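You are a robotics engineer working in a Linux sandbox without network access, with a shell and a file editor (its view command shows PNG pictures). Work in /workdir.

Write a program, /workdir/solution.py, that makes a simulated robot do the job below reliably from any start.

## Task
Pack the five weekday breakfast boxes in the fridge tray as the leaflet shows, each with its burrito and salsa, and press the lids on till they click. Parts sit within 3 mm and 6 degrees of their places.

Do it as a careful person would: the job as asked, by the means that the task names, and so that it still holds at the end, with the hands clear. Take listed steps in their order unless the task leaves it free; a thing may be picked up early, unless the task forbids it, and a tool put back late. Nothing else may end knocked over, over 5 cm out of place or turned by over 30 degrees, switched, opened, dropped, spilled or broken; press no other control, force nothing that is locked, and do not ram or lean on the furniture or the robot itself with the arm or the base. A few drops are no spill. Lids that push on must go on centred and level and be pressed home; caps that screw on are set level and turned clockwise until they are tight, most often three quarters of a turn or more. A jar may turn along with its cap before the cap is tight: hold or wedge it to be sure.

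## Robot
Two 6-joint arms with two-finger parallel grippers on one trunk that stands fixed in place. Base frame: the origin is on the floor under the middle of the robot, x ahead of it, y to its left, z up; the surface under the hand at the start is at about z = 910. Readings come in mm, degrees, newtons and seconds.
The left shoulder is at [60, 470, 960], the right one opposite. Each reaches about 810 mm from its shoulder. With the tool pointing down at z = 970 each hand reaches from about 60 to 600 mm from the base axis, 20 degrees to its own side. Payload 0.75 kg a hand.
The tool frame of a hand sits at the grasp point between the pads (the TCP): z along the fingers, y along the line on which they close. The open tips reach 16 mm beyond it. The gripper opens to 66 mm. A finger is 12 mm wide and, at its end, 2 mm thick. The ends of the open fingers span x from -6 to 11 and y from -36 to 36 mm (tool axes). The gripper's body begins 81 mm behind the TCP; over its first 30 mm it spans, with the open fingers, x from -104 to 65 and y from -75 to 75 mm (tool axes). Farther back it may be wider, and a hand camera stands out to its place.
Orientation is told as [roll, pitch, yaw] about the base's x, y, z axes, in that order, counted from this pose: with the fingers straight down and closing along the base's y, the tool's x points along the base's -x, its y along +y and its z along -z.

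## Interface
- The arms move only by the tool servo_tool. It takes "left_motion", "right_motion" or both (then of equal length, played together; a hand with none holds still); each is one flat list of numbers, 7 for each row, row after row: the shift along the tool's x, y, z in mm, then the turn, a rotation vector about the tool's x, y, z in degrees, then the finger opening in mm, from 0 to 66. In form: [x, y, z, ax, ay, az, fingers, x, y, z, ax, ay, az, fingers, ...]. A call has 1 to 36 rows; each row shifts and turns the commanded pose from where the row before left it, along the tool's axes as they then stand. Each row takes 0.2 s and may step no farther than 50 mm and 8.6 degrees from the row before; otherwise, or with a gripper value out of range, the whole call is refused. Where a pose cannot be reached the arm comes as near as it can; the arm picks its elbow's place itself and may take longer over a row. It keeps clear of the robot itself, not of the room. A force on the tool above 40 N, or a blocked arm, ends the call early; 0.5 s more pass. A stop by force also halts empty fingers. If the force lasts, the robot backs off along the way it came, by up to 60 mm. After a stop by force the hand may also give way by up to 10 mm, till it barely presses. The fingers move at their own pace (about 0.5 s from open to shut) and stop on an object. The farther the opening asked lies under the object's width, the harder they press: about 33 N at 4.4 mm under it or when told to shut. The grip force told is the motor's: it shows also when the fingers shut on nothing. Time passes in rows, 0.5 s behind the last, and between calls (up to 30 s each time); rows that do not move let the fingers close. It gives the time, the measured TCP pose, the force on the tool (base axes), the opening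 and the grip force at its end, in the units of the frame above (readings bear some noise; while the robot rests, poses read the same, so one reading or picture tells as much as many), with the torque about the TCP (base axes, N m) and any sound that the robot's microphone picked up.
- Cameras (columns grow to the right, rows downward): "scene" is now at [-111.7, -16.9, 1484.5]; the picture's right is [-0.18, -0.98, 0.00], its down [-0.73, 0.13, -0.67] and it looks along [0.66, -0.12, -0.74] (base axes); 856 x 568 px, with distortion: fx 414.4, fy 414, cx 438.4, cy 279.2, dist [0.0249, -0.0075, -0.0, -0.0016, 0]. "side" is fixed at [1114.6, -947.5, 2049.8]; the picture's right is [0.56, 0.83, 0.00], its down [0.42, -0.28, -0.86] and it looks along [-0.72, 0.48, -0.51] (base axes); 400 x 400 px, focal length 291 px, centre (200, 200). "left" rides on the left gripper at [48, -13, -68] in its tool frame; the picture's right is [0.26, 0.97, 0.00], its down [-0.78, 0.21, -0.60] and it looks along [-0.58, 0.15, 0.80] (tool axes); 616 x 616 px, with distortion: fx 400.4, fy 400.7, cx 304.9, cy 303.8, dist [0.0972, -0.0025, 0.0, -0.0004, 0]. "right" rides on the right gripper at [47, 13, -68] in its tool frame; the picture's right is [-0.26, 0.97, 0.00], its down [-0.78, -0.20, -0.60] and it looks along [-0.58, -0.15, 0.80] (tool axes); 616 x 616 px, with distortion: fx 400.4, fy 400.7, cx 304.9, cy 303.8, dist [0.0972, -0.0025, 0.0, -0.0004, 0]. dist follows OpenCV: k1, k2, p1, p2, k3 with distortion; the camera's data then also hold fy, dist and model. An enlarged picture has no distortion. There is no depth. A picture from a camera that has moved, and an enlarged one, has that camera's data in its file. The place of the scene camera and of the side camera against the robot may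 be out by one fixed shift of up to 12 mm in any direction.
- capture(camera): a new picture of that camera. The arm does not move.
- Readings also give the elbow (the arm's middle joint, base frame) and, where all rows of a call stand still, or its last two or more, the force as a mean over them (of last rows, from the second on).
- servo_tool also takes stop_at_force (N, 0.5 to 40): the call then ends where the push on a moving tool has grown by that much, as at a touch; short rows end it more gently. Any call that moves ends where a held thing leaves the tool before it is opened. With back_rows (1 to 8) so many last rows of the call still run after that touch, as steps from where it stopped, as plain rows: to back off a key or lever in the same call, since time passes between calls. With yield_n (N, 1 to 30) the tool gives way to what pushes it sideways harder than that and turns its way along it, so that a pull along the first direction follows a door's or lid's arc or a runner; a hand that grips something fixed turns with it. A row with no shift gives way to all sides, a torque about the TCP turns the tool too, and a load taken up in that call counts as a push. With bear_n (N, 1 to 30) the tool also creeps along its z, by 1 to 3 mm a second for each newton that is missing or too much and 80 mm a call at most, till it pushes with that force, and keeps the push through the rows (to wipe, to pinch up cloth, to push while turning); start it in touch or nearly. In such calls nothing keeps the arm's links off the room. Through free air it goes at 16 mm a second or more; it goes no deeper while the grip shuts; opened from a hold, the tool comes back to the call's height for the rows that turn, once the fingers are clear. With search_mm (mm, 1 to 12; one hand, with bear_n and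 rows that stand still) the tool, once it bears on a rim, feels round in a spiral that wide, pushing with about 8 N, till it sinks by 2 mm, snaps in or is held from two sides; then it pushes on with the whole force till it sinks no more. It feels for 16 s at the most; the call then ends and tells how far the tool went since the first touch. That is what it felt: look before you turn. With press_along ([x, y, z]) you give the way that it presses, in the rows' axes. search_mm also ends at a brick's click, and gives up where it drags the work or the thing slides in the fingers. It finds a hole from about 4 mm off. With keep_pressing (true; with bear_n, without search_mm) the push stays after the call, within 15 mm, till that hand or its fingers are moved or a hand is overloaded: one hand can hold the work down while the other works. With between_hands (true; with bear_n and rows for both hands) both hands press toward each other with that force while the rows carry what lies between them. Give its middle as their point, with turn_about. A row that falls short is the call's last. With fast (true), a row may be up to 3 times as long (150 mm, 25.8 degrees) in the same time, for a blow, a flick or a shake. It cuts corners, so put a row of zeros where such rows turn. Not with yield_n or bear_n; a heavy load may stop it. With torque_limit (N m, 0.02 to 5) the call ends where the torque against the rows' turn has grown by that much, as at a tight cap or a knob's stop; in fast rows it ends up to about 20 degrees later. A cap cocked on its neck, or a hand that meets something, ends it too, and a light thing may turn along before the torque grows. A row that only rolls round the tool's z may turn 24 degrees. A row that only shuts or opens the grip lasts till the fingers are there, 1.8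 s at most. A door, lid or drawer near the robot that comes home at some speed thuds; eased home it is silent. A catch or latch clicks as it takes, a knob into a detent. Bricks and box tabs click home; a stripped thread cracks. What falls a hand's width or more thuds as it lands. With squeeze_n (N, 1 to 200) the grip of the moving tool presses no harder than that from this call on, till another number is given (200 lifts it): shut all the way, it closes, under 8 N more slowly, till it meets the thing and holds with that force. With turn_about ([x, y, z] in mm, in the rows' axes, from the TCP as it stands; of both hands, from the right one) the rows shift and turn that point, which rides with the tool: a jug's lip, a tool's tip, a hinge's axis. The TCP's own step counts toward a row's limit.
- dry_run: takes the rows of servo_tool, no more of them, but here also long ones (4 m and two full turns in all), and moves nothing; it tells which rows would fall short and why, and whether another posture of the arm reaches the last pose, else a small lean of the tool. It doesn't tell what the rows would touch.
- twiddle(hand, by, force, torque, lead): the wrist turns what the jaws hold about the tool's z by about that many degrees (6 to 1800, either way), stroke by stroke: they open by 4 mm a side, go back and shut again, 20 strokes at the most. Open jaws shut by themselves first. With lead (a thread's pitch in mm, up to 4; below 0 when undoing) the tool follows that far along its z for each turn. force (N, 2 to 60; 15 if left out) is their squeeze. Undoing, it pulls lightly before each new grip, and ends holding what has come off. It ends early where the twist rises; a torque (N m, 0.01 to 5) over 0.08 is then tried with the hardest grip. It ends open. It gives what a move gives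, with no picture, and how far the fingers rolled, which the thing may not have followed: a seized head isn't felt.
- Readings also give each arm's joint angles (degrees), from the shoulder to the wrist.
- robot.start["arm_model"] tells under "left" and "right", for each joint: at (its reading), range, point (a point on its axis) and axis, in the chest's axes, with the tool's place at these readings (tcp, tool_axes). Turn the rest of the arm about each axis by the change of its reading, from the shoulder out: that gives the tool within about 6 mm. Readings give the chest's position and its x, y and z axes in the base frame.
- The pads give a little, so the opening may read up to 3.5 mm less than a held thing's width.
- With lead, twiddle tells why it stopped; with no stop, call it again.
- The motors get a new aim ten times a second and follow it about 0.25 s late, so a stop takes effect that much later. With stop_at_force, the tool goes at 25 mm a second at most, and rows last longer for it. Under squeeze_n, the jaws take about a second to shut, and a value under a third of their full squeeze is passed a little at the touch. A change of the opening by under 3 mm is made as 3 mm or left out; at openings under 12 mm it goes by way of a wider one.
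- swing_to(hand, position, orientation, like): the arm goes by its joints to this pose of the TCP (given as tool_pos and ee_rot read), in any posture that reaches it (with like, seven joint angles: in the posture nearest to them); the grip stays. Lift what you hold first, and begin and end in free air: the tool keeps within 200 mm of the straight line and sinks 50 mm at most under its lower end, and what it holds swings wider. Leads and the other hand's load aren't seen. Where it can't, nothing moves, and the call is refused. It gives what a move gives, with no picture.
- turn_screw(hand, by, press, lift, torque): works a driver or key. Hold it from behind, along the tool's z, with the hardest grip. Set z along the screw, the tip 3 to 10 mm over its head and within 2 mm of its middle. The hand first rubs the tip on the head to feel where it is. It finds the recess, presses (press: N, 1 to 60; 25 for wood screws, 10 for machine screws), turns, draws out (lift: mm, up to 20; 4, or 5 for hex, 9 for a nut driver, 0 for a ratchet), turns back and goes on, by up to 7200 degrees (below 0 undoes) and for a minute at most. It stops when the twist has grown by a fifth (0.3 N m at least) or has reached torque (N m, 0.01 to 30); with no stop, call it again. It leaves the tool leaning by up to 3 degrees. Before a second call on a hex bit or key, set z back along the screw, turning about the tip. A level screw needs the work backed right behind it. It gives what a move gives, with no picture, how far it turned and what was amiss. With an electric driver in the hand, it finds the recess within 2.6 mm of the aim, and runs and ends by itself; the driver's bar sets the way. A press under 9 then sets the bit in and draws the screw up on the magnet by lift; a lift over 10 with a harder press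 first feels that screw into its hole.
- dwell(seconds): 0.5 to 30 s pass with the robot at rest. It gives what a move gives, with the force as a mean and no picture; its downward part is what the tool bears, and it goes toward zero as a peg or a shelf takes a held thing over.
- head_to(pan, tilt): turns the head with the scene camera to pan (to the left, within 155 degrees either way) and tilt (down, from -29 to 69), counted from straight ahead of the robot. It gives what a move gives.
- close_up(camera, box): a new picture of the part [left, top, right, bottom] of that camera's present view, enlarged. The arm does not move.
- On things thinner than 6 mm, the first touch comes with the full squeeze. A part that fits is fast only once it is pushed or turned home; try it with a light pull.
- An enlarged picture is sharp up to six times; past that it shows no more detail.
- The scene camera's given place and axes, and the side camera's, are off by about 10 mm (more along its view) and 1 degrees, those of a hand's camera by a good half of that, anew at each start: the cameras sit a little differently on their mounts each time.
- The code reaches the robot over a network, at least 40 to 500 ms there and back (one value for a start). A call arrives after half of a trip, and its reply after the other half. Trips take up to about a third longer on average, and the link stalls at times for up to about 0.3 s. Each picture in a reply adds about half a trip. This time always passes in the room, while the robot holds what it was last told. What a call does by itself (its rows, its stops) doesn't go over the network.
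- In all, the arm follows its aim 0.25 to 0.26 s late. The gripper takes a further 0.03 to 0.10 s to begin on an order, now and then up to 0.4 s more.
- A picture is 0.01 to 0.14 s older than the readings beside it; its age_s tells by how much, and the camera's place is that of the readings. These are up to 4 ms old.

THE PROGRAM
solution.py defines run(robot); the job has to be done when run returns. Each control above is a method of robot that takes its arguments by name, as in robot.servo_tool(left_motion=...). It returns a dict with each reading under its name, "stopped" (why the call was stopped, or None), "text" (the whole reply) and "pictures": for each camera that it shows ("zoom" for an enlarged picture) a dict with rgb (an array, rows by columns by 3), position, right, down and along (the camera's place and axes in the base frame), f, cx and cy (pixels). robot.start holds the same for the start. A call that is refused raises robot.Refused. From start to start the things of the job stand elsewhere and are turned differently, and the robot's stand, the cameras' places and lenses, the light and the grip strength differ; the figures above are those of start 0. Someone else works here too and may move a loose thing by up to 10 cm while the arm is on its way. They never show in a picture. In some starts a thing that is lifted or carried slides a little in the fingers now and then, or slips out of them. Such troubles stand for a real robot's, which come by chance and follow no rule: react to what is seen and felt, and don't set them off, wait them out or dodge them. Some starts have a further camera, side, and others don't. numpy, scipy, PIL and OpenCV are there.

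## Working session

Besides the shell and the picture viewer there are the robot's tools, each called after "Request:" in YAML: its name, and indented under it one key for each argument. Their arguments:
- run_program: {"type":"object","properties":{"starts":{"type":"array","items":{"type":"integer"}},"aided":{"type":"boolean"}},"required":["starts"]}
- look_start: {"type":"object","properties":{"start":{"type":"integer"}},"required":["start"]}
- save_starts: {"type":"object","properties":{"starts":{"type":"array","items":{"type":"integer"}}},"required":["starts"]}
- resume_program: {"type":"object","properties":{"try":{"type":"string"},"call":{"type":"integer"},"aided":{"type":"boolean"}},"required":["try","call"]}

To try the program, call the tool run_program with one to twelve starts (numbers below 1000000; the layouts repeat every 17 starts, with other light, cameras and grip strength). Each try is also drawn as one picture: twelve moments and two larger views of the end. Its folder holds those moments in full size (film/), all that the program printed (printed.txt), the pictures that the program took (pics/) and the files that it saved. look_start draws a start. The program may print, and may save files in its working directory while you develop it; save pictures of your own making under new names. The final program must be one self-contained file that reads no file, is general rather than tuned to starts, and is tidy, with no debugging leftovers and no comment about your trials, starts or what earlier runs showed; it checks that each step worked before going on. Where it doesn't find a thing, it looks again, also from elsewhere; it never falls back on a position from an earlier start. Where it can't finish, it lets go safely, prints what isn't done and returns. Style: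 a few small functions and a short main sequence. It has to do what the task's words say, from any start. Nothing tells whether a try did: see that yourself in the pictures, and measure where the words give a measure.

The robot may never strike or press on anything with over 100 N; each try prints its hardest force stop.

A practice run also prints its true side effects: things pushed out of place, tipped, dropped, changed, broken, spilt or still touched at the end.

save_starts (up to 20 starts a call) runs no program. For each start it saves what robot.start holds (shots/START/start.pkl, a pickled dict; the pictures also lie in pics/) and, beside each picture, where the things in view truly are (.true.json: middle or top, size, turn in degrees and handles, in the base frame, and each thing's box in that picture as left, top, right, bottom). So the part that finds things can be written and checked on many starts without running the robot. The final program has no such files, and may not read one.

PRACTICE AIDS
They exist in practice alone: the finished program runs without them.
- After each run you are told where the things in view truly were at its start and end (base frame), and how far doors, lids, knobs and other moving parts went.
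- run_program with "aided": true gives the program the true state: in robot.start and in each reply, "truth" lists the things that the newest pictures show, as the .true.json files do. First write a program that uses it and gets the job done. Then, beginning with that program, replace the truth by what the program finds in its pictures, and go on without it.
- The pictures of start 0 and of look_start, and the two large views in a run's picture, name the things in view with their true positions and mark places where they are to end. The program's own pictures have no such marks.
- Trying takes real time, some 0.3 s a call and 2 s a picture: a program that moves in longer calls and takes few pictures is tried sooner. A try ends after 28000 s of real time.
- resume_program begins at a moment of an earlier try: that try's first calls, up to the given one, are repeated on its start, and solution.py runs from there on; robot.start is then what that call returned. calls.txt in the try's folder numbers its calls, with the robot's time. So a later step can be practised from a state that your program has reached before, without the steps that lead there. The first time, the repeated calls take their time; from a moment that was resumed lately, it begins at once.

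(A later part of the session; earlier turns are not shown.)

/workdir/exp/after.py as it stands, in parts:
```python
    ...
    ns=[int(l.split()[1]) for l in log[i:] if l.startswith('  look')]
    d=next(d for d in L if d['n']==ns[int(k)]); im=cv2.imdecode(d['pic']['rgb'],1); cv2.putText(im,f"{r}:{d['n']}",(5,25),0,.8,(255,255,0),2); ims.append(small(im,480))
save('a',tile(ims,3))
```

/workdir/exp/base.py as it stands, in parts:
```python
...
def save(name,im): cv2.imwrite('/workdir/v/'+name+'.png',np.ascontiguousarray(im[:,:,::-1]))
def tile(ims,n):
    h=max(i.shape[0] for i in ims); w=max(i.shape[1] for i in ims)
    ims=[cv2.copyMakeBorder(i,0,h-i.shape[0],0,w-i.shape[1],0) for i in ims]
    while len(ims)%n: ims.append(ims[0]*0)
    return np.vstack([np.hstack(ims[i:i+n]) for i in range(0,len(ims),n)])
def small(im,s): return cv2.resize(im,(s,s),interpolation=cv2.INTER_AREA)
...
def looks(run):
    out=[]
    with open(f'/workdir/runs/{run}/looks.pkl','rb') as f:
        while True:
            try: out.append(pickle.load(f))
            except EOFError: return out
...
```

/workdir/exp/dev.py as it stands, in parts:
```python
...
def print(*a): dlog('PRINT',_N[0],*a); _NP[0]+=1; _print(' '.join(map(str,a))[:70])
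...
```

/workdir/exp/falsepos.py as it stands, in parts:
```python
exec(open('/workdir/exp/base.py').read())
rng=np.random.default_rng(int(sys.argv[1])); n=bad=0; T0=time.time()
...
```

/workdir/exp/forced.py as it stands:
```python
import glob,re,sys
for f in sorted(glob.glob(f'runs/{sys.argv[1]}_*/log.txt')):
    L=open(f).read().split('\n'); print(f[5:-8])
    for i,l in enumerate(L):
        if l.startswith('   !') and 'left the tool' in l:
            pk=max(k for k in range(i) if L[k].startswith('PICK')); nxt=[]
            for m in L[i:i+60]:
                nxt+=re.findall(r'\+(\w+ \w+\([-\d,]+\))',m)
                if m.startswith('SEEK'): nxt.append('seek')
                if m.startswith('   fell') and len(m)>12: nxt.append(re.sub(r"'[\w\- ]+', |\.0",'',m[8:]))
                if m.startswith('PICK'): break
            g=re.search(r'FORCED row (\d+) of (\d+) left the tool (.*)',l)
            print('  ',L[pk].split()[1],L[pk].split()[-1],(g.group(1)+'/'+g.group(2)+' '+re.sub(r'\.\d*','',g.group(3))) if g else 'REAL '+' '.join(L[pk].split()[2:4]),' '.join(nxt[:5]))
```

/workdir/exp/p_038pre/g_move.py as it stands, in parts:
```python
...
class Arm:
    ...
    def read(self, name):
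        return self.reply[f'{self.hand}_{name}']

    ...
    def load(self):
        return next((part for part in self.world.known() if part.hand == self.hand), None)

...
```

Request:
run_program:
  starts: [119,120,121,122,123,125,127,129,130,132,134,135]
  aided: true

```text
start 119: the program ran to its end; ended at 1869 s after 785 calls; force stops 0; side effects: none; picture: runs/038_start119/film.png
truly, at the start (base frame, mm): fridge tray middle [546.0, -74.0, 918.0], turned -90.0 degrees; breakfast box middle [434.0, 292.0, 926.0], turned -178.0 degrees; red-taped burrito middle [359.0, 158.0, 931.0], turned -98.0 degrees; salsa cup middle [329.0, -268.0, 930.0], turned 153.0 degrees; breakfast box middle [620.0, 261.0, 926.0], turned 177.0 degrees; green-taped burrito middle [371.0, -130.0, 931.0], turned -91.0 degrees; salsa cup middle [367.0, -193.0, 930.0], turned -77.0 degrees; breakfast box middle [734.0, 276.0, 926.0], turned 9.0 degrees; red-taped burrito middle [352.0, 0.0, 931.0], turned -92.0 degrees; salsa cup middle [402.0, -269.0, 930.0], turned -170.0 degrees; breakfast box middle [337.0, 303.0, 926.0], turned 171.0 degrees; green-taped burrito middle [362.0, 74.0, 931.0], turned -95.0 degrees; salsa cup middle [286.0, -386.0, 930.0], turned 150.0 degrees; breakfast box middle [520.0, 285.0, 926.0], turned 179.0 degrees; red-taped burrito middle [364.0, -71.0, 931.0], turned -89.0 degrees; salsa cup middle [403.0, -345.0, 930.0], turned 102.0 degrees
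truly, at the end (base frame, mm): fridge tray middle [546.0, -74.0, 918.0], turned -90.0 degrees; breakfast box middle [555.0, 97.0, 932.0], turned -90.0 degrees; red-taped burrito middle [581.0, 96.0, 941.0], turned -90.0 degrees; salsa cup middle [498.0, 12.0, 940.0], turned -126.0 degrees; breakfast box middle [555.0, 13.0, 932.0], turned -90.0 degrees; green-taped burrito middle [582.0, -160.0, 941.0], turned -90.0 degrees; salsa cup middle [499.0, 98.0, 940.0], turned -26.0 degrees; breakfast box middle [557.0, -73.0, 932.0], turned -90.0 degrees; red-taped burrito middle [580.0, -72.0, 941.0], turned -89.0 degrees; salsa cup middle [498.0, -73.0, 940.0], turned -108.0 degrees; breakfast box middle [555.0, -159.0, 932.0], turned -90.0 degrees; green-taped burrito middle [581.0, 13.0, 941.0], turned -90.0 degrees; salsa cup middle [498.0, -159.0, 940.0], turned -149.0 degrees; breakfast box middle [555.0, -247.0, 932.0], turned -90.0 degrees; red-taped burrito middle [581.0, -246.0, 941.0], turned -91.0 degrees; salsa cup middle [498.0, -246.0, 940.0], turned 33.0 degrees
Trying again: forced drop
Trying again: forced drop
Trying again: stopped in row 5 (left hand): the held thing left the to
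Trying again: forced drop
All five boxes are packed and their lids have clicked.

start 120: the program ran to its end; ended at 1358 s after 580 calls; force stops 0; side effects: none; picture: runs/038_start120/film.png
truly, at the start (base frame, mm): fridge tray middle [547.0, 26.0, 918.0], turned -90.0 degrees; breakfast box middle [448.0, 406.0, 926.0], turned -179.0 degrees; red-taped burrito middle [355.0, 247.0, 931.0], turned -87.0 degrees; salsa cup middle [342.0, -119.0, 930.0], turned -96.0 degrees; breakfast box middle [705.0, 444.0, 926.0], turned 14.0 degrees; green-taped burrito middle [368.0, -56.0, 931.0], turned -90.0 degrees; salsa cup middle [403.0, -131.0, 930.0], turned -95.0 degrees; breakfast box middle [774.0, 304.0, 926.0], turned -88.0 degrees; red-taped burrito middle [353.0, 113.0, 931.0], turned -86.0 degrees; salsa cup middle [391.0, -229.0, 930.0], turned -98.0 degrees; breakfast box middle [350.0, 386.0, 926.0], turned -13.0 degrees; green-taped burrito middle [370.0, 180.0, 931.0], turned -85.0 degrees; salsa cup middle [324.0, -219.0, 930.0], turned -65.0 degrees; breakfast box middle [586.0, 380.0, 926.0], turned -19.0 degrees; red-taped burrito middle [342.0, 30.0, 931.0], turned -86.0 degrees; salsa cup middle [461.0, -228.0, 930.0], turned -165.0 degrees
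truly, at the end (base frame, mm): fridge tray middle [547.0, 26.0, 918.0], turned -90.0 degrees; breakfast box middle [556.0, 199.0, 932.0], turned -90.0 degrees; red-taped burrito middle [355.0, 247.0, 931.0], turned -87.0 degrees; salsa cup middle [342.0, -119.0, 930.0], turned -96.0 degrees; breakfast box middle [555.0, 113.0, 932.0], turned -90.0 degrees; green-taped burrito middle [417.0, -12.0, 942.0], turned -109.0 degrees; salsa cup middle [403.0, -131.0, 930.0], turned -95.0 degrees; breakfast box middle [557.0, 27.0, 932.0], turned -91.0 degrees; red-taped burrito middle [353.0, 113.0, 931.0], turned -86.0 degrees; salsa cup middle [391.0, -229.0, 930.0], turned -98.0 degrees; breakfast box middle [557.0, -61.0, 932.0], turned -90.0 degrees; green-taped burrito middle [370.0, 180.0, 931.0], turned -85.0 degrees; salsa cup middle [324.0, -219.0, 930.0], turned -65.0 degrees; breakfast box middle [555.0, -145.0, 932.0], turned -89.0 degrees; red-taped burrito middle [580.0, -145.0, 941.0], turned -90.0 degrees; salsa cup middle [461.0, -228.0, 930.0], turned -165.0 degrees
Trying again: forced drop
Trying again: forced drop
Trying again: stopped in row 4 (right hand): the held thing left the t
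Trying again: stopped in row 4 (right hand): the held thing left the t
Trying again: stopped in row 4 (right hand): the held thing left the t
Trying again: stopped in row 5 (right hand): the held thing left the t
Trying again: stopped in row 4 (right hand): the held thing left the t
Trying again: stopped in row 4 (right hand): the held thing left the t
Trying again: stopped in row 5 (right hand): the held thing left the t
Trying again: stopped in row 5 (right hand): the held thing left the t
Trying again: the fingers missed the green burrito
Trying again: stopped in row 4 (right hand): the held thing left the t
Trying again: stopped in row 4 (right hand): the held thing left the t
Trying again: stopped in row 4 (right hand): the held thing left the t
Trying again: stopped in row 5 (right hand): the held thing left the t
Trying again: stopped in row 3 (right hand): the held thing left the t
Trying again: stopped in row 4 (right hand): the held thing left the t
DEV CAP
Not done: MON burrito, TUE burrito, WED burrito, THU burrito, MON cup,

start 121: the program ran to its end; ended at 1828 s after 859 calls; force stops 0; side effects: none; picture: runs/038_start121/film.png
truly, at the start (base frame, mm): fridge tray middle [548.0, -85.0, 918.0], turned -89.0 degrees; breakfast box middle [421.0, 309.0, 926.0], turned -174.0 degrees; red-taped burrito middle [354.0, 160.0, 931.0], turned -95.0 degrees; salsa cup middle [328.0, -209.0, 930.0], turned -80.0 degrees; breakfast box middle [632.0, 254.0, 926.0], turned 167.0 degrees; green-taped burrito middle [359.0, -137.0, 931.0], turned -79.0 degrees; salsa cup middle [399.0, -208.0, 930.0], turned -88.0 degrees; breakfast box middle [784.0, 241.0, 926.0], turned -58.0 degrees; red-taped burrito middle [367.0, 6.0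, 931.0], turned -95.0 degrees; salsa cup middle [402.0, -342.0, 930.0], turned -81.0 degrees; breakfast box middle [317.0, 350.0, 926.0], turned -169.0 degrees; green-taped burrito middle [349.0, 74.0, 931.0], turned -97.0 degrees; salsa cup middle [310.0, -346.0, 930.0], turned -92.0 degrees; breakfast box middle [516.0, 279.0, 926.0], turned -177.0 degrees; red-taped burrito middle [346.0, -66.0, 931.0], turned -90.0 degrees; salsa cup middle [306.0, -277.0, 930.0], turned -168.0 degrees
truly, at the end (base frame, mm): fridge tray middle [548.0, -85.0, 918.0], turned -89.0 degrees; breakfast box middle [556.0, 88.0, 932.0], turned -89.0 degrees; red-taped burrito middle [582.0, 88.0, 941.0], turned -89.0 degrees; salsa cup middle [499.0, 0.0, 940.0], turned -8.0 degrees; breakfast box middle [556.0, 1.0, 932.0], turned -89.0 degrees; green-taped burrito middle [582.0, -170.0, 941.0], turned -89.0 degrees; salsa cup middle [500.0, 87.0, 940.0], turned -66.0 degrees; breakfast box middle [558.0, -85.0, 932.0], turned -89.0 degrees; red-taped burrito middle [582.0, -86.0, 941.0], turned -89.0 degrees; salsa cup middle [501.0, -86.0, 940.0], turned -62.0 degrees; breakfast box middle [557.0, -171.0, 932.0], turned -89.0 degrees; green-taped burrito middle [581.0, 1.0, 941.0], turned -89.0 degrees; salsa cup middle [502.0, -172.0, 940.0], turned 139.0 degrees; breakfast box middle [559.0, -257.0, 932.0], turned -89.0 degrees; red-taped burrito middle [584.0, -257.0, 941.0], turned -90.0 degrees; salsa cup middle [502.0, -258.0, 940.0], turned 112.0 degrees
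Trying again: the fingers did not get down at the yellow box
Trying again: the fingers did not get down at the yellow box
Trying again: forced drop
Trying again: stopped in row 8 (left hand): the held thing left the to
Trying again: forced drop
Trying again: the green cup has moved
Trying again: forced drop
Trying again: stopped in row 5 (right hand): the held thing left the t
Trying again: the clear lid has moved
All five boxes are packed and their lids have clicked.

start 122: the program ran to its end; ended at 1983 s after 850 calls; force stops 0; side effects: none; picture: runs/038_start122/film.png
truly, at the start (base frame, mm): fridge tray middle [546.0, -74.0, 918.0], turned -90.0 degrees; breakfast box middle [430.0, 292.0, 926.0], turned 178.0 degrees; red-taped burrito middle [354.0, 147.0, 931.0], turned -78.0 degrees; salsa cup middle [328.0, -203.0, 930.0], turned -169.0 degrees; breakfast box middle [632.0, 294.0, 926.0], turned 176.0 degrees; green-taped burrito middle [366.0, -133.0, 931.0], turned -83.0 degrees; salsa cup middle [400.0, -199.0, 930.0], turned -85.0 degrees; breakfast box middle [767.0, 273.0, 926.0], turned -55.0 degrees; red-taped burrito middle [367.0, -1.0, 931.0], turned -82.0 degrees; salsa cup middle [335.0, -290.0, 930.0], turned -112.0 degrees; breakfast box middle [340.0, 380.0, 926.0], turned 173.0 degrees; green-taped burrito middle [350.0, 72.0, 931.0], turned -88.0 degrees; salsa cup middle [308.0, -366.0, 930.0], turned 26.0 degrees; breakfast box middle [534.0, 302.0, 926.0], turned 169.0 degrees; red-taped burrito middle [362.0, -67.0, 931.0], turned -88.0 degrees; salsa cup middle [432.0, -341.0, 930.0], turned -94.0 degrees
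truly, at the end (base frame, mm): fridge tray middle [547.0, -73.0, 918.0], turned -90.0 degrees; breakfast box middle [556.0, 98.0, 932.0], turned -90.0 degrees; red-taped burrito middle [581.0, 98.0, 941.0], turned -90.0 degrees; salsa cup middle [499.0, 12.0, 940.0], turned -122.0 degrees; breakfast box middle [557.0, 13.0, 932.0], turned -89.0 degrees; green-taped burrito middle [579.0, -162.0, 941.0], turned -90.0 degrees; salsa cup middle [498.0, 98.0, 940.0], turned -43.0 degrees; breakfast box middle [557.0, -72.0, 932.0], turned -90.0 degrees; red-taped burrito middle [581.0, -72.0, 941.0], turned -90.0 degrees; salsa cup middle [498.0, -73.0, 940.0], turned -15.0 degrees; breakfast box middle [554.0, -161.0, 932.0], turned -90.0 degrees; green-taped burrito middle [582.0, 13.0, 941.0], turned -90.0 degrees; salsa cup middle [498.0, -160.0, 940.0], turned -33.0 degrees; breakfast box middle [554.0, -244.0, 932.0], turned -90.0 degrees; red-taped burrito middle [580.0, -246.0, 941.0], turned -90.0 degrees; salsa cup middle [498.0, -245.0, 940.0], turned -134.0 degrees
Trying again: the blue box has moved
Trying again: the fingers did not get down at the yellow box
Trying again: the fingers did not get down at the yellow box
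Trying again: forced drop
Trying again: forced drop
Trying again: forced drop
All five boxes are packed and their lids have clicked.

start 123: the program ran to its end; ended at 2070 s after 939 calls; force stops 0; side effects: none; picture: runs/038_start123/film.png
truly, at the start (base frame, mm): fridge tray middle [546.0, -74.0, 918.0], turned -90.0 degrees; breakfast box middle [423.0, 277.0, 926.0], turned 176.0 degrees; red-taped burrito middle [352.0, 153.0, 931.0], turned -88.0 degrees; salsa cup middle [321.0, -211.0, 930.0], turned -91.0 degrees; breakfast box middle [641.0, 297.0, 926.0], turned 176.0 degrees; green-taped burrito middle [339.0, -153.0, 931.0], turned -90.0 degrees; salsa cup middle [402.0, -214.0, 930.0], turned -90.0 degrees; breakfast box middle [783.0, 203.0, 926.0], turned 82.0 degrees; red-taped burrito middle [349.0, -6.0, 931.0], turned -87.0 degrees; salsa cup middle [401.0, -279.0, 930.0], turned -157.0 degrees; breakfast box middle [329.0, 309.0, 926.0], turned 174.0 degrees; green-taped burrito middle [349.0, 64.0, 931.0], turned -98.0 degrees; salsa cup middle [323.0, -319.0, 930.0], turned -121.0 degrees; breakfast box middle [524.0, 285.0, 926.0], turned -5.0 degrees; red-taped burrito middle [372.0, -75.0, 931.0], turned -90.0 degrees; salsa cup middle [403.0, -354.0, 930.0], turned -78.0 degrees
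truly, at the end (base frame, mm): fridge tray middle [547.0, -74.0, 918.0], turned -90.0 degrees; breakfast box middle [556.0, 98.0, 932.0], turned -91.0 degrees; red-taped burrito middle [580.0, 98.0, 941.0], turned -91.0 degrees; salsa cup middle [359.0, 120.0, 930.0], turned -163.0 degrees; breakfast box middle [556.0, 13.0, 932.0], turned -90.0 degrees; green-taped burrito middle [580.0, -159.0, 941.0], turned -90.0 degrees; salsa cup middle [500.0, 97.0, 951.0], turned -55.0 degrees; breakfast box middle [555.0, -73.0, 932.0], turned -90.0 degrees; red-taped burrito middle [581.0, -73.0, 941.0], turned -90.0 degrees; salsa cup middle [401.0, -279.0, 930.0], turned -157.0 degrees; breakfast box middle [555.0, -159.0, 932.0], turned -90.0 degrees; green-taped burrito middle [581.0, 13.0, 941.0], turned -90.0 degrees; salsa cup middle [323.0, -319.0, 930.0], turned -121.0 degrees; breakfast box middle [555.0, -246.0, 932.0], turned -90.0 degrees; red-taped burrito middle [580.0, -245.0, 941.0], turned -90.0 degrees; salsa cup middle [403.0, -354.0, 930.0], turned -78.0 degrees
Trying again: forced drop
Trying again: forced drop
Trying again: forced drop
Trying again: the red cup has moved
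Trying again: the red cup has moved
Trying again: the red cup has moved
Trying again: the red cup has moved
Trying again: the red cup has moved
Trying again: the red cup has moved
Trying again: the red cup has moved
Trying again: the red cup has moved
Trying again: the red cup has moved
Trying again: the red cup has moved
Trying again: the red cup has moved
Trying again: the red cup has moved
Trying again: the red cup has moved
Trying again: the red cup has moved
DEV CAP
Not done: MON cup, TUE cup, WED cup, THU cup, FRI cup, MON lid, TUE li

start 125: the program ran to its end; ended at 2243 s after 895 calls; force stops 0; side effects: none; picture: runs/038_start125/film.png
truly, at the start (base frame, mm): fridge tray middle [546.0, -88.0, 918.0], turned -91.0 degrees; breakfast box middle [429.0, 313.0, 926.0], turned -179.0 degrees; red-taped burrito middle [338.0, 153.0, 931.0], turned -92.0 degrees; salsa cup middle [314.0, -215.0, 930.0], turned 179.0 degrees; breakfast box middle [725.0, 406.0, 926.0], turned 7.0 degrees; green-taped burrito middle [368.0, -144.0, 931.0], turned -89.0 degrees; salsa cup middle [376.0, -212.0, 930.0], turned -87.0 degrees; breakfast box middle [757.0, 251.0, 926.0], turned 79.0 degrees; red-taped burrito middle [342.0, 12.0, 931.0], turned -100.0 degrees; salsa cup middle [367.0, -278.0, 930.0], turned -90.0 degrees; breakfast box middle [345.0, 308.0, 926.0], turned -176.0 degrees; green-taped burrito middle [358.0, 92.0, 931.0], turned -90.0 degrees; salsa cup middle [322.0, -351.0, 930.0], turned -94.0 degrees; breakfast box middle [571.0, 293.0, 926.0], turned 149.0 degrees; red-taped burrito middle [366.0, -81.0, 931.0], turned -86.0 degrees; salsa cup middle [443.0, -348.0, 930.0], turned -93.0 degrees
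truly, at the end (base frame, mm): fridge tray middle [546.0, -88.0, 918.0], turned -91.0 degrees; breakfast box middle [556.0, 84.0, 932.0], turned -91.0 degrees; red-taped burrito middle [580.0, -87.0, 941.0], turned -91.0 degrees; salsa cup middle [381.0, -100.0, 930.0], turned 55.0 degrees; breakfast box middle [556.0, -2.0, 932.0], turned -91.0 degrees; green-taped burrito middle [580.0, -174.0, 941.0], turned -91.0 degrees; salsa cup middle [499.0, 84.0, 940.0], turned -48.0 degrees; breakfast box middle [555.0, -86.0, 932.0], turned -91.0 degrees; red-taped burrito middle [581.0, 82.0, 941.0], turned -90.0 degrees; salsa cup middle [367.0, -278.0, 930.0], turned -90.0 degrees; breakfast box middle [554.0, -172.0, 932.0], turned -91.0 degrees; green-taped burrito middle [581.0, -3.0, 941.0], turned -91.0 degrees; salsa cup middle [322.0, -351.0, 930.0], turned -94.0 degrees; breakfast box middle [554.0, -261.0, 932.0], turned -90.0 degrees; red-taped burrito middle [580.0, -261.0, 941.0], turned -168.0 degrees; salsa cup middle [449.0, -322.0, 930.0], turned -95.0 degrees
Trying again: stopped in row 9 (right hand): the held thing left the t
Trying again: the red burrito has moved
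Trying again: forced drop
Trying again: forced drop
Trying again: the red burrito has moved
Trying again: stopped in row 1 (right hand): the held thing left the t
Trying again: the fingers missed the red burrito
Trying again: stopped in row 1 (right hand): the held thing left the t
Trying again: stopped in row 1 (right hand): the held thing left the t
Trying again: the fingers missed the red burrito
Trying again: stopped in row 5 (right hand): the held thing left the t
Trying again: forced drop
Trying again: forced drop
Trying again: the red cup has moved
Trying again: the red cup has moved
Trying again: the red cup has moved
Trying again: the red cup has moved
DEV CAP
Not done: TUE cup, WED cup, THU cup, FRI cup, MON lid, TUE lid, WED li

start 127: the program ran to its end; ended at 2271 s after 1003 calls; force stops 0; side effects: none; picture: runs/038_start127/film.png
truly, at the start (base frame, mm): fridge tray middle [551.0, 37.0, 918.0], turned -90.0 degrees; breakfast box middle [435.0, 405.0, 926.0], turned -178.0 degrees; red-taped burrito middle [374.0, 252.0, 931.0], turned -85.0 degrees; salsa cup middle [303.0, -113.0, 930.0], turned 179.0 degrees; breakfast box middle [622.0, 407.0, 926.0], turned 6.0 degrees; green-taped burrito middle [378.0, -32.0, 931.0], turned -94.0 degrees; salsa cup middle [385.0, -101.0, 930.0], turned -95.0 degrees; breakfast box middle [790.0, 382.0, 926.0], turned 29.0 degrees; red-taped burrito middle [356.0, 99.0, 931.0], turned -95.0 degrees; salsa cup middle [399.0, -172.0, 930.0], turned -106.0 degrees; breakfast box middle [345.0, 404.0, 926.0], turned 178.0 degrees; green-taped burrito middle [358.0, 174.0, 931.0], turned -75.0 degrees; salsa cup middle [313.0, -206.0, 930.0], turned -99.0 degrees; breakfast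 box middle [536.0, 424.0, 926.0], turned 179.0 degrees; red-taped burrito middle [362.0, 32.0, 931.0], turned -88.0 degrees; salsa cup middle [442.0, -243.0, 930.0], turned -65.0 degrees
truly, at the end (base frame, mm): fridge tray middle [551.0, 37.0, 918.0], turned -90.0 degrees; breakfast box middle [560.0, 207.0, 932.0], turned -90.0 degrees; red-taped burrito middle [585.0, 38.0, 941.0], turned -89.0 degrees; salsa cup middle [503.0, 124.0, 940.0], turned -168.0 degrees; breakfast box middle [560.0, 123.0, 932.0], turned -90.0 degrees; green-taped burrito middle [585.0, -50.0, 941.0], turned -89.0 degrees; salsa cup middle [503.0, 207.0, 940.0], turned -56.0 degrees; breakfast box middle [561.0, 35.0, 932.0], turned -89.0 degrees; red-taped burrito middle [584.0, 208.0, 941.0], turned -90.0 degrees; salsa cup middle [503.0, 36.0, 940.0], turned -62.0 degrees; breakfast box middle [560.0, -50.0, 932.0], turned -90.0 degrees; green-taped burrito middle [585.0, 122.0, 941.0], turned -91.0 degrees; salsa cup middle [503.0, -51.0, 940.0], turned -89.0 degrees; breakfast box middle [561.0, -135.0, 932.0], turned -90.0 degrees; red-taped burrito middle [586.0, -135.0, 941.0], turned -89.0 degrees; salsa cup middle [503.0, -134.0, 940.0], turned -76.0 degrees
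Trying again: the left arm fell short
Trying again: the left hand is far off its way
Trying again: the left hand is far off its way
Trying again: forced drop
Trying again: forced drop
Trying again: forced drop
Trying again: forced drop
Trying again: forced drop
Trying again: forced drop
Trying again: forced drop
Trying again: forced drop
Trying again: the clear lid has slipped
Trying again: the clear lid has moved
Trying again: the clear lid has moved
Not done: FRI lid

start 129: the program ran to its end; ended at 1653 s after 753 calls; force stops 0; side effects: none; picture: runs/038_start129/film.png
truly, at the start (base frame, mm): fridge tray middle [546.0, -74.0, 918.0], turned -90.0 degrees; breakfast box middle [436.0, 308.0, 926.0], turned -179.0 degrees; red-taped burrito middle [345.0, 143.0, 931.0], turned -86.0 degrees; salsa cup middle [322.0, -234.0, 930.0], turned 8.0 degrees; breakfast box middle [611.0, 305.0, 926.0], turned 176.0 degrees; green-taped burrito middle [348.0, -137.0, 931.0], turned -88.0 degrees; salsa cup middle [404.0, -225.0, 930.0], turned -93.0 degrees; breakfast box middle [714.0, 256.0, 926.0], turned 8.0 degrees; red-taped burrito middle [343.0, 3.0, 931.0], turned -101.0 degrees; salsa cup middle [325.0, -310.0, 930.0], turned 100.0 degrees; breakfast box middle [350.0, 327.0, 926.0], turned 175.0 degrees; green-taped burrito middle [374.0, 81.0, 931.0], turned -89.0 degrees; salsa cup middle [616.0, -558.0, 930.0], turned -119.0 degrees; breakfast box middle [524.0, 314.0, 926.0], turned -176.0 degrees; red-taped burrito middle [349.0, -67.0, 931.0], turned -86.0 degrees; salsa cup middle [402.0, -345.0, 930.0], turned -58.0 degrees
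truly, at the end (base frame, mm): fridge tray middle [547.0, -74.0, 918.0], turned -90.0 degrees; breakfast box middle [556.0, 97.0, 932.0], turned -90.0 degrees; red-taped burrito middle [582.0, 97.0, 941.0], turned -90.0 degrees; salsa cup middle [499.0, 13.0, 940.0], turned 68.0 degrees; breakfast box middle [555.0, 11.0, 932.0], turned -90.0 degrees; green-taped burrito middle [581.0, -159.0, 941.0], turned -89.0 degrees; salsa cup middle [499.0, 97.0, 940.0], turned -55.0 degrees; breakfast box middle [555.0, -74.0, 932.0], turned -90.0 degrees; red-taped burrito middle [581.0, -75.0, 941.0], turned -90.0 degrees; salsa cup middle [498.0, -74.0, 940.0], turned -140.0 degrees; breakfast box middle [555.0, -160.0, 932.0], turned -90.0 degrees; green-taped burrito middle [581.0, 11.0, 941.0], turned -90.0 degrees; salsa cup middle [499.0, -160.0, 940.0], turned -116.0 degrees; breakfast box middle [555.0, -245.0, 932.0], turned -90.0 degrees; red-taped burrito middle [580.0, -245.0, 941.0], turned -90.0 degrees; salsa cup middle [498.0, -246.0, 940.0], turned -65.0 degrees
All five boxes are packed and their lids have clicked.

start 130: the program ran to its end; ended at 2522 s after 1140 calls; force stops 0; side effects: none; picture: runs/038_start130/film.png
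truly, at the start (base frame, mm): fridge tray middle [546.0, -74.0, 918.0], turned -90.0 degrees; breakfast box middle [423.0, 358.0, 926.0], turned -9.0 degrees; red-taped burrito middle [356.0, 160.0, 931.0], turned -85.0 degrees; salsa cup middle [323.0, -199.0, 930.0], turned -72.0 degrees; breakfast box middle [603.0, 274.0, 926.0], turned 176.0 degrees; green-taped burrito middle [374.0, -131.0, 931.0], turned -89.0 degrees; salsa cup middle [402.0, -215.0, 930.0], turned -83.0 degrees; breakfast box middle [755.0, 345.0, 926.0], turned -55.0 degrees; red-taped burrito middle [374.0, 7.0, 931.0], turned -88.0 degrees; salsa cup middle [317.0, -266.0, 930.0], turned -99.0 degrees; breakfast box middle [315.0, 308.0, 926.0], turned 5.0 degrees; green-taped burrito middle [340.0, 80.0, 931.0], turned -90.0 degrees; salsa cup middle [319.0, -342.0, 930.0], turned -64.0 degrees; breakfast box middle [518.0, 292.0, 926.0], turned -178.0 degrees; red-taped burrito middle [364.0, -59.0, 931.0], turned -92.0 degrees; salsa cup middle [422.0, -351.0, 930.0], turned 148.0 degrees
truly, at the end (base frame, mm): fridge tray middle [547.0, -74.0, 918.0], turned -90.0 degrees; breakfast box middle [556.0, 98.0, 932.0], turned -90.0 degrees; red-taped burrito middle [581.0, -246.0, 941.0], turned -90.0 degrees; salsa cup middle [499.0, 14.0, 940.0], turned -30.0 degrees; breakfast box middle [557.0, 13.0, 932.0], turned -90.0 degrees; green-taped burrito middle [581.0, -159.0, 941.0], turned -91.0 degrees; salsa cup middle [499.0, 98.0, 940.0], turned -32.0 degrees; breakfast box middle [556.0, -75.0, 932.0], turned -90.0 degrees; red-taped burrito middle [580.0, 99.0, 941.0], turned -89.0 degrees; salsa cup middle [499.0, -75.0, 940.0], turned -77.0 degrees; breakfast box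 middle [555.0, -158.0, 932.0], turned -90.0 degrees; green-taped burrito middle [581.0, 13.0, 941.0], turned -90.0 degrees; salsa cup middle [498.0, -159.0, 940.0], turned -44.0 degrees; breakfast box middle [555.0, -247.0, 932.0], turned -90.0 degrees; red-taped burrito middle [582.0, -74.0, 941.0], turned -128.0 degrees; salsa cup middle [499.0, -246.0, 940.0], turned 122.0 degrees
Trying again: the yellow box has moved
Trying again: forced drop
Trying again: forced drop
Trying again: stopped in row 1 (right hand): the held thing left the t
Trying again: the fingers missed the red burrito
Trying again: stopped in row 1 (right hand): the held thing left the t
Trying again: the fingers missed the red burrito
Trying again: stopped in row 5 (right hand): the held thing left the t
Trying again: forced drop
Trying again: forced drop
Trying again: stopped in row 10 (right hand): the held thing left the 
Trying again: the clear lid does not go down
Trying again: forced drop
Trying again: the fingers did not get down at the green burrito
Trying again: the fingers did not get down at the green burrito
Trying again: the fingers did not get down at the green burrito
Trying again: the clear lid does not go down
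DEV CAP
Not done: FRI lid

start 132: the program ran to its end; ended at 2090 s after 977 calls; force stops 0; side effects: none; picture: runs/038_start132/film.png
truly, at the start (base frame, mm): fridge tray middle [546.0, 58.0, 918.0], turned -89.0 degrees; breakfast box middle [425.0, 392.0, 926.0], turned 178.0 degrees; red-taped burrito middle [364.0, 255.0, 931.0], turned -80.0 degrees; salsa cup middle [304.0, -126.0, 930.0], turned 62.0 degrees; breakfast box middle [655.0, 391.0, 926.0], turned 166.0 degrees; green-taped burrito middle [359.0, -50.0, 931.0], turned -89.0 degrees; salsa cup middle [400.0, -111.0, 930.0], turned -86.0 degrees; breakfast box middle [795.0, 429.0, 926.0], turned 13.0 degrees; red-taped burrito middle [346.0, 97.0, 931.0], turned -92.0 degrees; salsa cup middle [367.0, -178.0, 930.0], turned -90.0 degrees; breakfast box middle [335.0, 415.0, 926.0], turned -173.0 degrees; green-taped burrito middle [345.0, 166.0, 931.0], turned -92.0 degrees; salsa cup middle [324.0, -244.0, 930.0], turned 69.0 degrees; breakfast box middle [560.0, 414.0, 926.0], turned -179.0 degrees; red-taped burrito middle [340.0, 34.0, 931.0], turned -87.0 degrees; salsa cup middle [435.0, -234.0, 930.0], turned 45.0 degrees
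truly, at the end (base frame, mm): fridge tray middle [546.0, 58.0, 918.0], turned -89.0 degrees; breakfast box middle [551.0, 229.0, 932.0], turned -89.0 degrees; red-taped burrito middle [576.0, 229.0, 941.0], turned -89.0 degrees; salsa cup middle [496.0, 143.0, 940.0], turned 89.0 degrees; breakfast box middle [554.0, 144.0, 932.0], turned -89.0 degrees; green-taped burrito middle [582.0, -27.0, 941.0], turned -89.0 degrees; salsa cup middle [494.0, 228.0, 940.0], turned -6.0 degrees; breakfast box middle [554.0, 58.0, 932.0], turned -89.0 degrees; red-taped burrito middle [580.0, 58.0, 941.0], turned -89.0 degrees; salsa cup middle [497.0, 58.0, 940.0], turned -27.0 degrees; breakfast box middle [557.0, -27.0, 932.0], turned -89.0 degrees; green-taped burrito middle [579.0, 145.0, 941.0], turned -89.0 degrees; salsa cup middle [500.0, -30.0, 940.0], turned 96.0 degrees; breakfast box middle [558.0, -113.0, 932.0], turned -90.0 degrees; red-taped burrito middle [583.0, -112.0, 941.0], turned -90.0 degrees; salsa cup middle [501.0, -114.0, 940.0], turned 71.0 degrees
Trying again: forced drop
Trying again: the red burrito has moved
Trying again: the red burrito has moved
Trying again: stopped in row 6 (left hand): the held thing left the to
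Trying again: forced drop
Trying again: forced drop
Trying again: the clear lid has moved
Trying again: the clear lid has moved
Trying again: stopped in row 7 (right hand): the held thing left the t
Trying again: the fingers missed the clear lid
All five boxes are packed and their lids have clicked.

start 134: the program ran to its end; ended at 1757 s after 787 calls; force stops 0; side effects: none; picture: runs/038_start134/film.png
truly, at the start (base frame, mm): fridge tray middle [556.0, -82.0, 918.0], turned -90.0 degrees; breakfast box middle [427.0, 293.0, 926.0], turned 174.0 degrees; red-taped burrito middle [364.0, 153.0, 931.0], turned -85.0 degrees; salsa cup middle [316.0, -209.0, 930.0], turned -99.0 degrees; breakfast box middle [675.0, 255.0, 926.0], turned 161.0 degrees; green-taped burrito middle [368.0, -145.0, 931.0], turned -87.0 degrees; salsa cup middle [409.0, -214.0, 930.0], turned -101.0 degrees; breakfast box middle [812.0, 255.0, 926.0], turned -167.0 degrees; red-taped burrito middle [376.0, 3.0, 931.0], turned -82.0 degrees; salsa cup middle [407.0, -276.0, 930.0], turned -2.0 degrees; breakfast box middle [333.0, 303.0, 926.0], turned -176.0 degrees; green-taped burrito middle [380.0, 85.0, 931.0], turned -93.0 degrees; salsa cup middle [328.0, -326.0, 930.0], turned 57.0 degrees; breakfast box middle [531.0, 279.0, 926.0], turned -179.0 degrees; red-taped burrito middle [374.0, -70.0, 931.0], turned -83.0 degrees; salsa cup middle [414.0, -336.0, 930.0], turned -91.0 degrees
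truly, at the end (base frame, mm): fridge tray middle [556.0, -82.0, 918.0], turned -90.0 degrees; breakfast box middle [565.0, 90.0, 932.0], turned -90.0 degrees; red-taped burrito middle [591.0, 89.0, 941.0], turned -89.0 degrees; salsa cup middle [507.0, 3.0, 940.0], turned -48.0 degrees; breakfast box middle [564.0, 6.0, 932.0], turned -89.0 degrees; green-taped burrito middle [591.0, -168.0, 941.0], turned -90.0 degrees; salsa cup middle [508.0, 89.0, 940.0], turned -44.0 degrees; breakfast box middle [565.0, -82.0, 932.0], turned -90.0 degrees; red-taped burrito middle [591.0, -81.0, 941.0], turned -89.0 degrees; salsa cup middle [508.0, -82.0, 940.0], turned 69.0 degrees; breakfast box middle [566.0, -168.0, 932.0], turned -90.0 degrees; green-taped burrito middle [591.0, 6.0, 941.0], turned -89.0 degrees; salsa cup middle [510.0, -167.0, 940.0], turned 58.0 degrees; breakfast box middle [565.0, -254.0, 932.0], turned -90.0 degrees; red-taped burrito middle [590.0, -254.0, 941.0], turned -90.0 degrees; salsa cup middle [508.0, -253.0, 940.0], turned -112.0 degrees
Trying again: the blue box has moved
Trying again: the right hand is far off its way
Trying again: forced drop
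All five boxes are packed and their lids have clicked.

start 135: the program ran to its end; ended at 1842 s after 839 calls; force stops 0; side effects: none; picture: runs/038_start135/film.png
truly, at the start (base frame, mm): fridge tray middle [546.0, -74.0, 918.0], turned -90.0 degrees; breakfast box middle [416.0, 307.0, 926.0], turned -179.0 degrees; red-taped burrito middle [367.0, 157.0, 931.0], turned -81.0 degrees; salsa cup middle [310.0, -211.0, 930.0], turned 25.0 degrees; breakfast box middle [608.0, 312.0, 926.0], turned 177.0 degrees; green-taped burrito middle [362.0, -141.0, 931.0], turned -91.0 degrees; salsa cup middle [387.0, -223.0, 930.0], turned -109.0 degrees; breakfast box middle [743.0, 245.0, 926.0], turned -121.0 degrees; red-taped burrito middle [345.0, 2.0, 931.0], turned -80.0 degrees; salsa cup middle [462.0, -335.0, 930.0], turned -169.0 degrees; breakfast box middle [320.0, 402.0, 926.0], turned 165.0 degrees; green-taped burrito middle [348.0, 85.0, 931.0], turned -90.0 degrees; salsa cup middle [304.0, -283.0, 930.0], turned -105.0 degrees; breakfast box middle [523.0, 322.0, 926.0], turned 176.0 degrees; red-taped burrito middle [372.0, -78.0, 931.0], turned -85.0 degrees; salsa cup middle [377.0, -337.0, 930.0], turned 24.0 degrees
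truly, at the end (base frame, mm): fridge tray middle [546.0, -74.0, 918.0], turned -90.0 degrees; breakfast box middle [555.0, 98.0, 932.0], turned -90.0 degrees; red-taped burrito middle [580.0, 98.0, 941.0], turned -90.0 degrees; salsa cup middle [310.0, -211.0, 930.0], turned 25.0 degrees; breakfast box middle [555.0, 13.0, 932.0], turned -90.0 degrees; green-taped burrito middle [580.0, -159.0, 941.0], turned -90.0 degrees; salsa cup middle [379.0, 99.0, 930.0], turned -102.0 degrees; breakfast box middle [555.0, -74.0, 932.0], turned -90.0 degrees; red-taped burrito middle [580.0, -73.0, 941.0], turned -90.0 degrees; salsa cup middle [462.0, -335.0, 930.0], turned -169.0 degrees; breakfast box middle [555.0, -159.0, 932.0], turned -90.0 degrees; green-taped burrito middle [581.0, 12.0, 941.0], turned -90.0 degrees; salsa cup middle [304.0, -283.0, 930.0], turned -105.0 degrees; breakfast box middle [554.0, -246.0, 932.0], turned -90.0 degrees; red-taped burrito middle [581.0, -245.0, 941.0], turned -90.0 degrees; salsa cup middle [377.0, -337.0, 930.0], turned 24.0 degrees
Trying again: stopped in row 7 (left hand): the held thing left the to
Trying again: stopped in row 11 (left hand): the held thing left the t
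Trying again: stopped in row 5 (left hand): the held thing left the to
Trying again: forced drop
Trying again: the red cup has moved
Trying again: the red cup has moved
Trying again: the red cup has moved
Trying again: the red cup has moved
Trying again: the red cup has moved
Trying again: the red cup has moved
Trying again: the red cup has moved
Trying again: the red cup has moved
Trying again: the red cup has moved
Trying again: the red cup has moved
Trying again: the red cup has moved
Trying again: the red cup has moved
Trying again: the red cup has moved
DEV CAP
Not done: MON cup, TUE cup, WED cup, THU cup, FRI cup, MON lid, TUE li
```

```bash
cd /workdir; python3 exp/forced.py 038 | cut -c1-200; grep -n -m3 -B14 -A8 'red cup has moved' runs/038_start135/log.txt | cut -c1-170 | head -90
```

```text
038_start119
   263 R3/10 11/26 red burrito [ 508 -167 1007] [([410, -87, 939], -113, 101)] red burrito(414,-85,914,157)
   327 R3/46 9/23 red burrito [ 519  -37 1006] [([409, -4, 939], -85, 101)] red burrito(416,-1,916,5)
   386 L3/41 REAL red burrito red burrito(361,164,910,173)
   467 R0/35 19/23 green cup [503  -69 964] green cup(506,-67,918,0)
038_start120
   212 R-7/46 9/22 green burrito [ 533  -50 1006] [([433, -40, 949], -80, 120)] green burrito(438,-37,926,9)
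   233 R3/28 3/18 green burrito [ 429  -38 1027] [([416, -17, 941], -112, 103)] green burrito(417,-18,920,-2)
   253 R3/41 REAL green burrito green burrito(408,-18,928,-0)
   269 R3/46 REAL green burrito green burrito(408,-18,928,-0)
   291 R3/51 REAL green burrito green burrito(409,-18,928,-0)
   313 R3/55 REAL green burrito green burrito(410,-18,928,-0)
   337 R-7/41 REAL green burrito green burrito(409,-18,928,1)
   358 R-7/51 REAL green burrito green burrito(409,-18,929,1)
   382 R-7/55 REAL green burrito green burrito(410,-17,927,2)
   406 R3/46 REAL green burrito green burrito(408,-17,929,1)
   450 R3/51 REAL green burrito green burrito(410,-16,928,2)
   471 R3/41 REAL green burrito green burrito(416,-12,919,2)
   492 R3/35 REAL green burrito green burrito(409,-15,928,2)
   508 R3/55 REAL green burrito green burrito(409,-14,928,2)
   530 R-7/46 REAL green burrito green burrito(410,-14,928,2)
   552 R-7/41 REAL green burrito green burrito(410,-14,928,3)
038_start121
   332 R3/41 15/23 red burrito [587 -84 996 ] red burrito(586,-83,918,-0)
   396 L3/41 REAL red burrito red burrito(355,159,910,-5)
   433 R0/51 25/29 red cup [502  83 964] red cup(504,91,918,1)
   527 R0/28 16/26 green cup [ 500 -174  998] green cup(455,-231,924,-0)
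   654 R45/46 REAL clear lid clear lid(636,-391,910,92)
038_start122
   334 R3/41 9/22 red burrito [ 541  -52 1007] [([432, -13, 949], -81, 120)] seek red burrito(441,-16,925,9)
   392 R3/41 22/26 red burrito [582 -75 965] red burrito(582,-76,918,-0)
   498 R0/35 18/28 green cup [496 -78  999 ] green cup(459,-118,924,0)
038_start123
   336 L3/55 14/26 green burrito [ 541   34 1009] [([432, 106, 949], -97, 120)] green burrito(442,102,930,-7)
   488 R0/51 31/38 red cup [499   93 970] [([499, 98, 952], -59, 53)] seek red cup(749,-54,928,74)
   511 R0/51 27/32 red cup [498  95 966] [([500, 97, 951], -55, 49)] seek red cup(349,99,927,55)
038_start125
   263 R3/20 REAL red burrito red burrito(372,-77,910,1)
   288 R3/28 10/25 red burrito [ 527 -196  1007 ] [([465, -130, 964], -94, 91)] red burrito(475,-126,949,-4)
   309 R3/35 9/18 red burrito [ 585 -250 1008] red burrito(551,-213,954,-1)
   376 R-7/28 REAL red burrito 
   404 R-7/35 REAL red burrito 
   426 R3/51 REAL red burrito 
   488 R3/20 REAL red burrito red burrito(585,-259,920,0)
   642 R0/35 17/26 red cup [501   6 998] seek red cup(773,-179,928,161)
   666 R0/35 8/44 red cup [ 433 -271  997] red cup(454,-315,910,-0) seek red cup(375,-75,927,-61)
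038_start127
   305 R3/51 16/21 green burrito [594 -52 964] green burrito(593,-50,919,-1)
   371 L3/55 10/27 red burrito [ 489  151 1007] red burrito(407,234,910,137)
   391 L-7/55 73/78 red burrito [591  33 962] red burrito(595,28,919,-0)
   441 L3/35 21/26 green burrito [593 119 967] green burrito(591,119,919,-1)
   481 L0/41 33/39 red cup [512 205 965] red cup(515,201,919,0)
   523 L0/35 18/26 red cup [511 120 989] [([494, 79, 961], -163, 44)] red cup(501,90,946,-89)
   564 R0/41 14/25 green cup [496  18 998] green cup(412,-32,910,-0)
   874 R-30/35 12/21 clear lid [ 564 -136 1018] seek clear lid(583,-191,934,2)
038_start129
038_start130
   255 R3/28 15/26 red burrito [ 567 -235 1006] red burrito(528,-204,955,-1)
   276 L3/35 18/22 red burrito [576  99 966] red burrito(575,96,919,-2)
   295 R3/20 REAL red burrito 
   325 R3/41 REAL red burrito 
   460 R3/46 REAL red burrito red burrito(572,-75,920,1)
   625 R0/35 17/24 red cup [494  13  976] red cup(497,19,919,1)
   645 L0/35 4/11 red cup [493  12 975] red cup(497,9,919,1)
   734 R0/28 REAL red cup red cup(416,-339,910,-0)
   890 R-60/46 32/51 clear lid [ 532  -79 1047] clear lid(544,-134,961,121)
038_start132
   279 L3/41 12/26 red burrito [ 504   84 1005] [([414, 104, 940], -95, 103)] red burrito(421,106,916,-6)
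   328 L3/46 REAL red burrito red burrito(340,49,910,3)
   470 R0/35 21/26 green cup [502 -25 965] green cup(506,-21,919,1)
   709 R-30/35 21/30 clear lid [ 556 -113 1018] clear lid(516,-172,930,4)
   788 R-60/35 REAL clear lid seek clear lid(519,-174,916,172)
038_start134
   505 R0/35 19/23 green cup [ 506 -161  963] green cup(508,-157,919,0)
038_start135
   44 L15/41 REAL blue box blue box(523,321,910,-93)
   252 L-15/35 REAL red box red box(413,318,910,-87)
   391 L3/41 REAL red burrito red burrito(364,145,910,11)
   447 R0/51 31/39 red cup [499  101 993] [([379, 99, 930], -102, 180)] seek red cup(371,81,927,65)
419-INSPECT 466 [498.2 101. ]
420-  look 468 l t=1049 gtra:0.91/152 rbox:1.00/77 obox:1.00/60 gbox:1.00/26
421-INSPECT 469 [498.2 171. ]
422-  look 471 l t=1055 gtra:0.90/62 rbox:1.00/39
423-INSPECT 472 [498.2  31. ]
424-  look 474 l t=1061 gtra:1.00/146 rbox:1.00/37 obox:1.00/59 ybox:1.00/20 gbox:1.00/26
425-SURVEY 474 1
426-  look 477 l t=1066 gtra:0.94/167 rbox:1.00/69 obox:1.00/60 ybox:1.00/22 gbox:1.00/21
427-  look 480 l t=1073 gtra:1.00/61
428-  look 483 l t=1078 gtra:0.97/63
429-  look 486 l t=1084 gtra:1.00/32 +red cup(371,81,927,65)
430-ADVANCE 486
431-PICK 487 red cup (371,81,927,65) L0/35
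432-  look 489 l t=1094 gtra:1.00/61 rcup:0.98/48 rcup:0.98/48 gcup:0.93/30 LOST red cup
433:TROUBLE in pick the red cup has moved
434:PRINT 489 Trying again: the red cup has moved
435-RECOVER 489 
436-   fingers 490 62.2 -> 61.9 0.1 5.3s
437-INSPECT 492 [388.2 121.5]
438-  look 494 l t=1113 gtra:0.99/223 rbox:1.00/56 obox:1.00/22 ybox:1.00/22
439-ADVANCE 494
440-SEEK 494 red cup [370.5  80.9]
441-INSPECT 495 [370.5  80.9]
442-  look 497 l t=1119 gtra:0.96/195 rbox:1.00/37 obox:1.00/30 ybox:1.00/22
443-INSPECT 498 [370.5 150.9]
444-  look 500 l t=1125 gtra:0.98/129
445-INSPECT 501 [370.5  10.9]
446-  look 503 l t=1132 gtra:0.99/117 ybox:1.00/20 rcup:1.00/22
447-SURVEY 503 1
448-  look 506 l t=1138 gtra:0.96/160 rbox:1.00/71 obox:1.00/60 ybox:1.00/21 gbox:1.00/20
449-  look 509 l t=1144 gtra:1.00/64
450-  look 512 l t=1150 gtra:0.98/61
451-  look 515 l t=1156 gtra:1.00/31 +red cup(369,82,927,63)
452-ADVANCE 515
453-PICK 516 red cup (369,82,927,63) L0/28
454-  look 518 l t=1165 gtra:0.98/103 rcup:0.97/31 rcup:1.00/48 gcup:0.93/28 clid:0.69/58 LOST red cup
455:TROUBLE in pick the red cup has moved
456-PRINT 518 Trying again: the red cup has moved
457-RECOVER 518 
458-   fingers 519 63.6 -> 63.7 0.2 4.3s
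459-INSPECT 521 [390.1 123.7]
460-  look 523 l t=1183 gtra:0.96/227 rbox:0.98/57 obox:1.00/22 ybox:1.00/22
461-ADVANCE 523
462-SEEK 523 red cup [369.4  81.5]
463-INSPECT 524 [369.4  81.5]
```

```bash
cd /workdir; cat > exp/show.py <<'E'
# raw looks: RUN START:n ...
exec(open('/workdir/exp/base.py').read())
ims=[]; C={}
for a in sys.argv[2:]:
    r,n=a.split(':')
    if r not in C: C={r:looks(f'{sys.argv[1]}_start{r}')}
    d=min(C[r],key=lambda d:abs(d['n']-int(n))); im=cv2.imdecode(d['pic']['rgb'],1); cv2.putText(im,f"{r}:{d['n']}",(5,25),0,.8,(255,255,0),2); ims.append(small(im,400))
save('a',tile(ims,4))
E
python3 exp/show.py 038 135:468 135:486 135:489 135:497 120:251 120:256 120:267 120:272 123:512 123:535 125:665 125:700; grep -n 'red cup' runs/038_start125/log.txt | sed -n '/642/,$p' | head -14 | cut -c1-200; python3 - <<'E'
exec(open('/workdir/exp/base.py').read())
for r in ('125','123'):
    T=pickle.load(open(f'/workdir/runs/038_start{r}/end.pkl','rb'))['truth']; print({(t['name'],*t['centre'],t['yaw'],t['tilt']) for t in T if t['tilt'] not in (0,90) or 'cup' in t['name'] and t['tilt']})
E
```

```text
588:PICK 642 red cup (319,-210,909,0) R0/35
596:PLACE 650 red cup [501.8   5.7 918.6] 0
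597:   ! FORCED row 17 of 26 left the tool red cup [501.9   6.2 998.1]
607:SEEK 660 red cup [503.4   6.8]
609:  look 664 l t=1693 gtra:0.93/179 obox:1.00/82 ybox:1.00/39 bbox:1.00/33 clid:1.00/41 clid:0.95/20 +red cup(773,-179,928,161)
612:PICK 666 red cup (449,-342,910,-2) R0/35
620:PLACE 673 red cup [501.8   5.7 918.6] 0
621:   ! FORCED row 8 of 44 left the tool red cup [ 433.5 -271.3  997.4]
629:  look 683 r t=1747 gtra:0.98/133 gbox:1.00/29 bbox:1.00/75 gcup:1.00/48 clid:1.00/44 clid:0.91/78 +red cup(454,-315,910,-0) LOST red cup
631:SEEK 683 red cup [ 773.4 -179.1]
649:  look 726 r t=1844 gtra:1.00/105 gbox:1.00/40 bbox:1.00/60 rcup:1.00/48 gcup:1.00/48 gcup:1.00/48 clid:1.00/96 clid:1.00/78 +red cup(375,-75,927,-61)
651:PICK 727 red cup (375,-75,927,-61) R0/41
652:  look 729 r t=1854 gtra:1.00/91 LOST red cup
653:TROUBLE in pick the red cup has moved
{('salsa cup', 381.0, -100.0, 930.0, 55.0, 180)}
{('salsa cup', 500.0, 97.0, 951.0, -55.0, 49), ('salsa cup', 359.0, 120.0, 930.0, -163.0, 180)}
```

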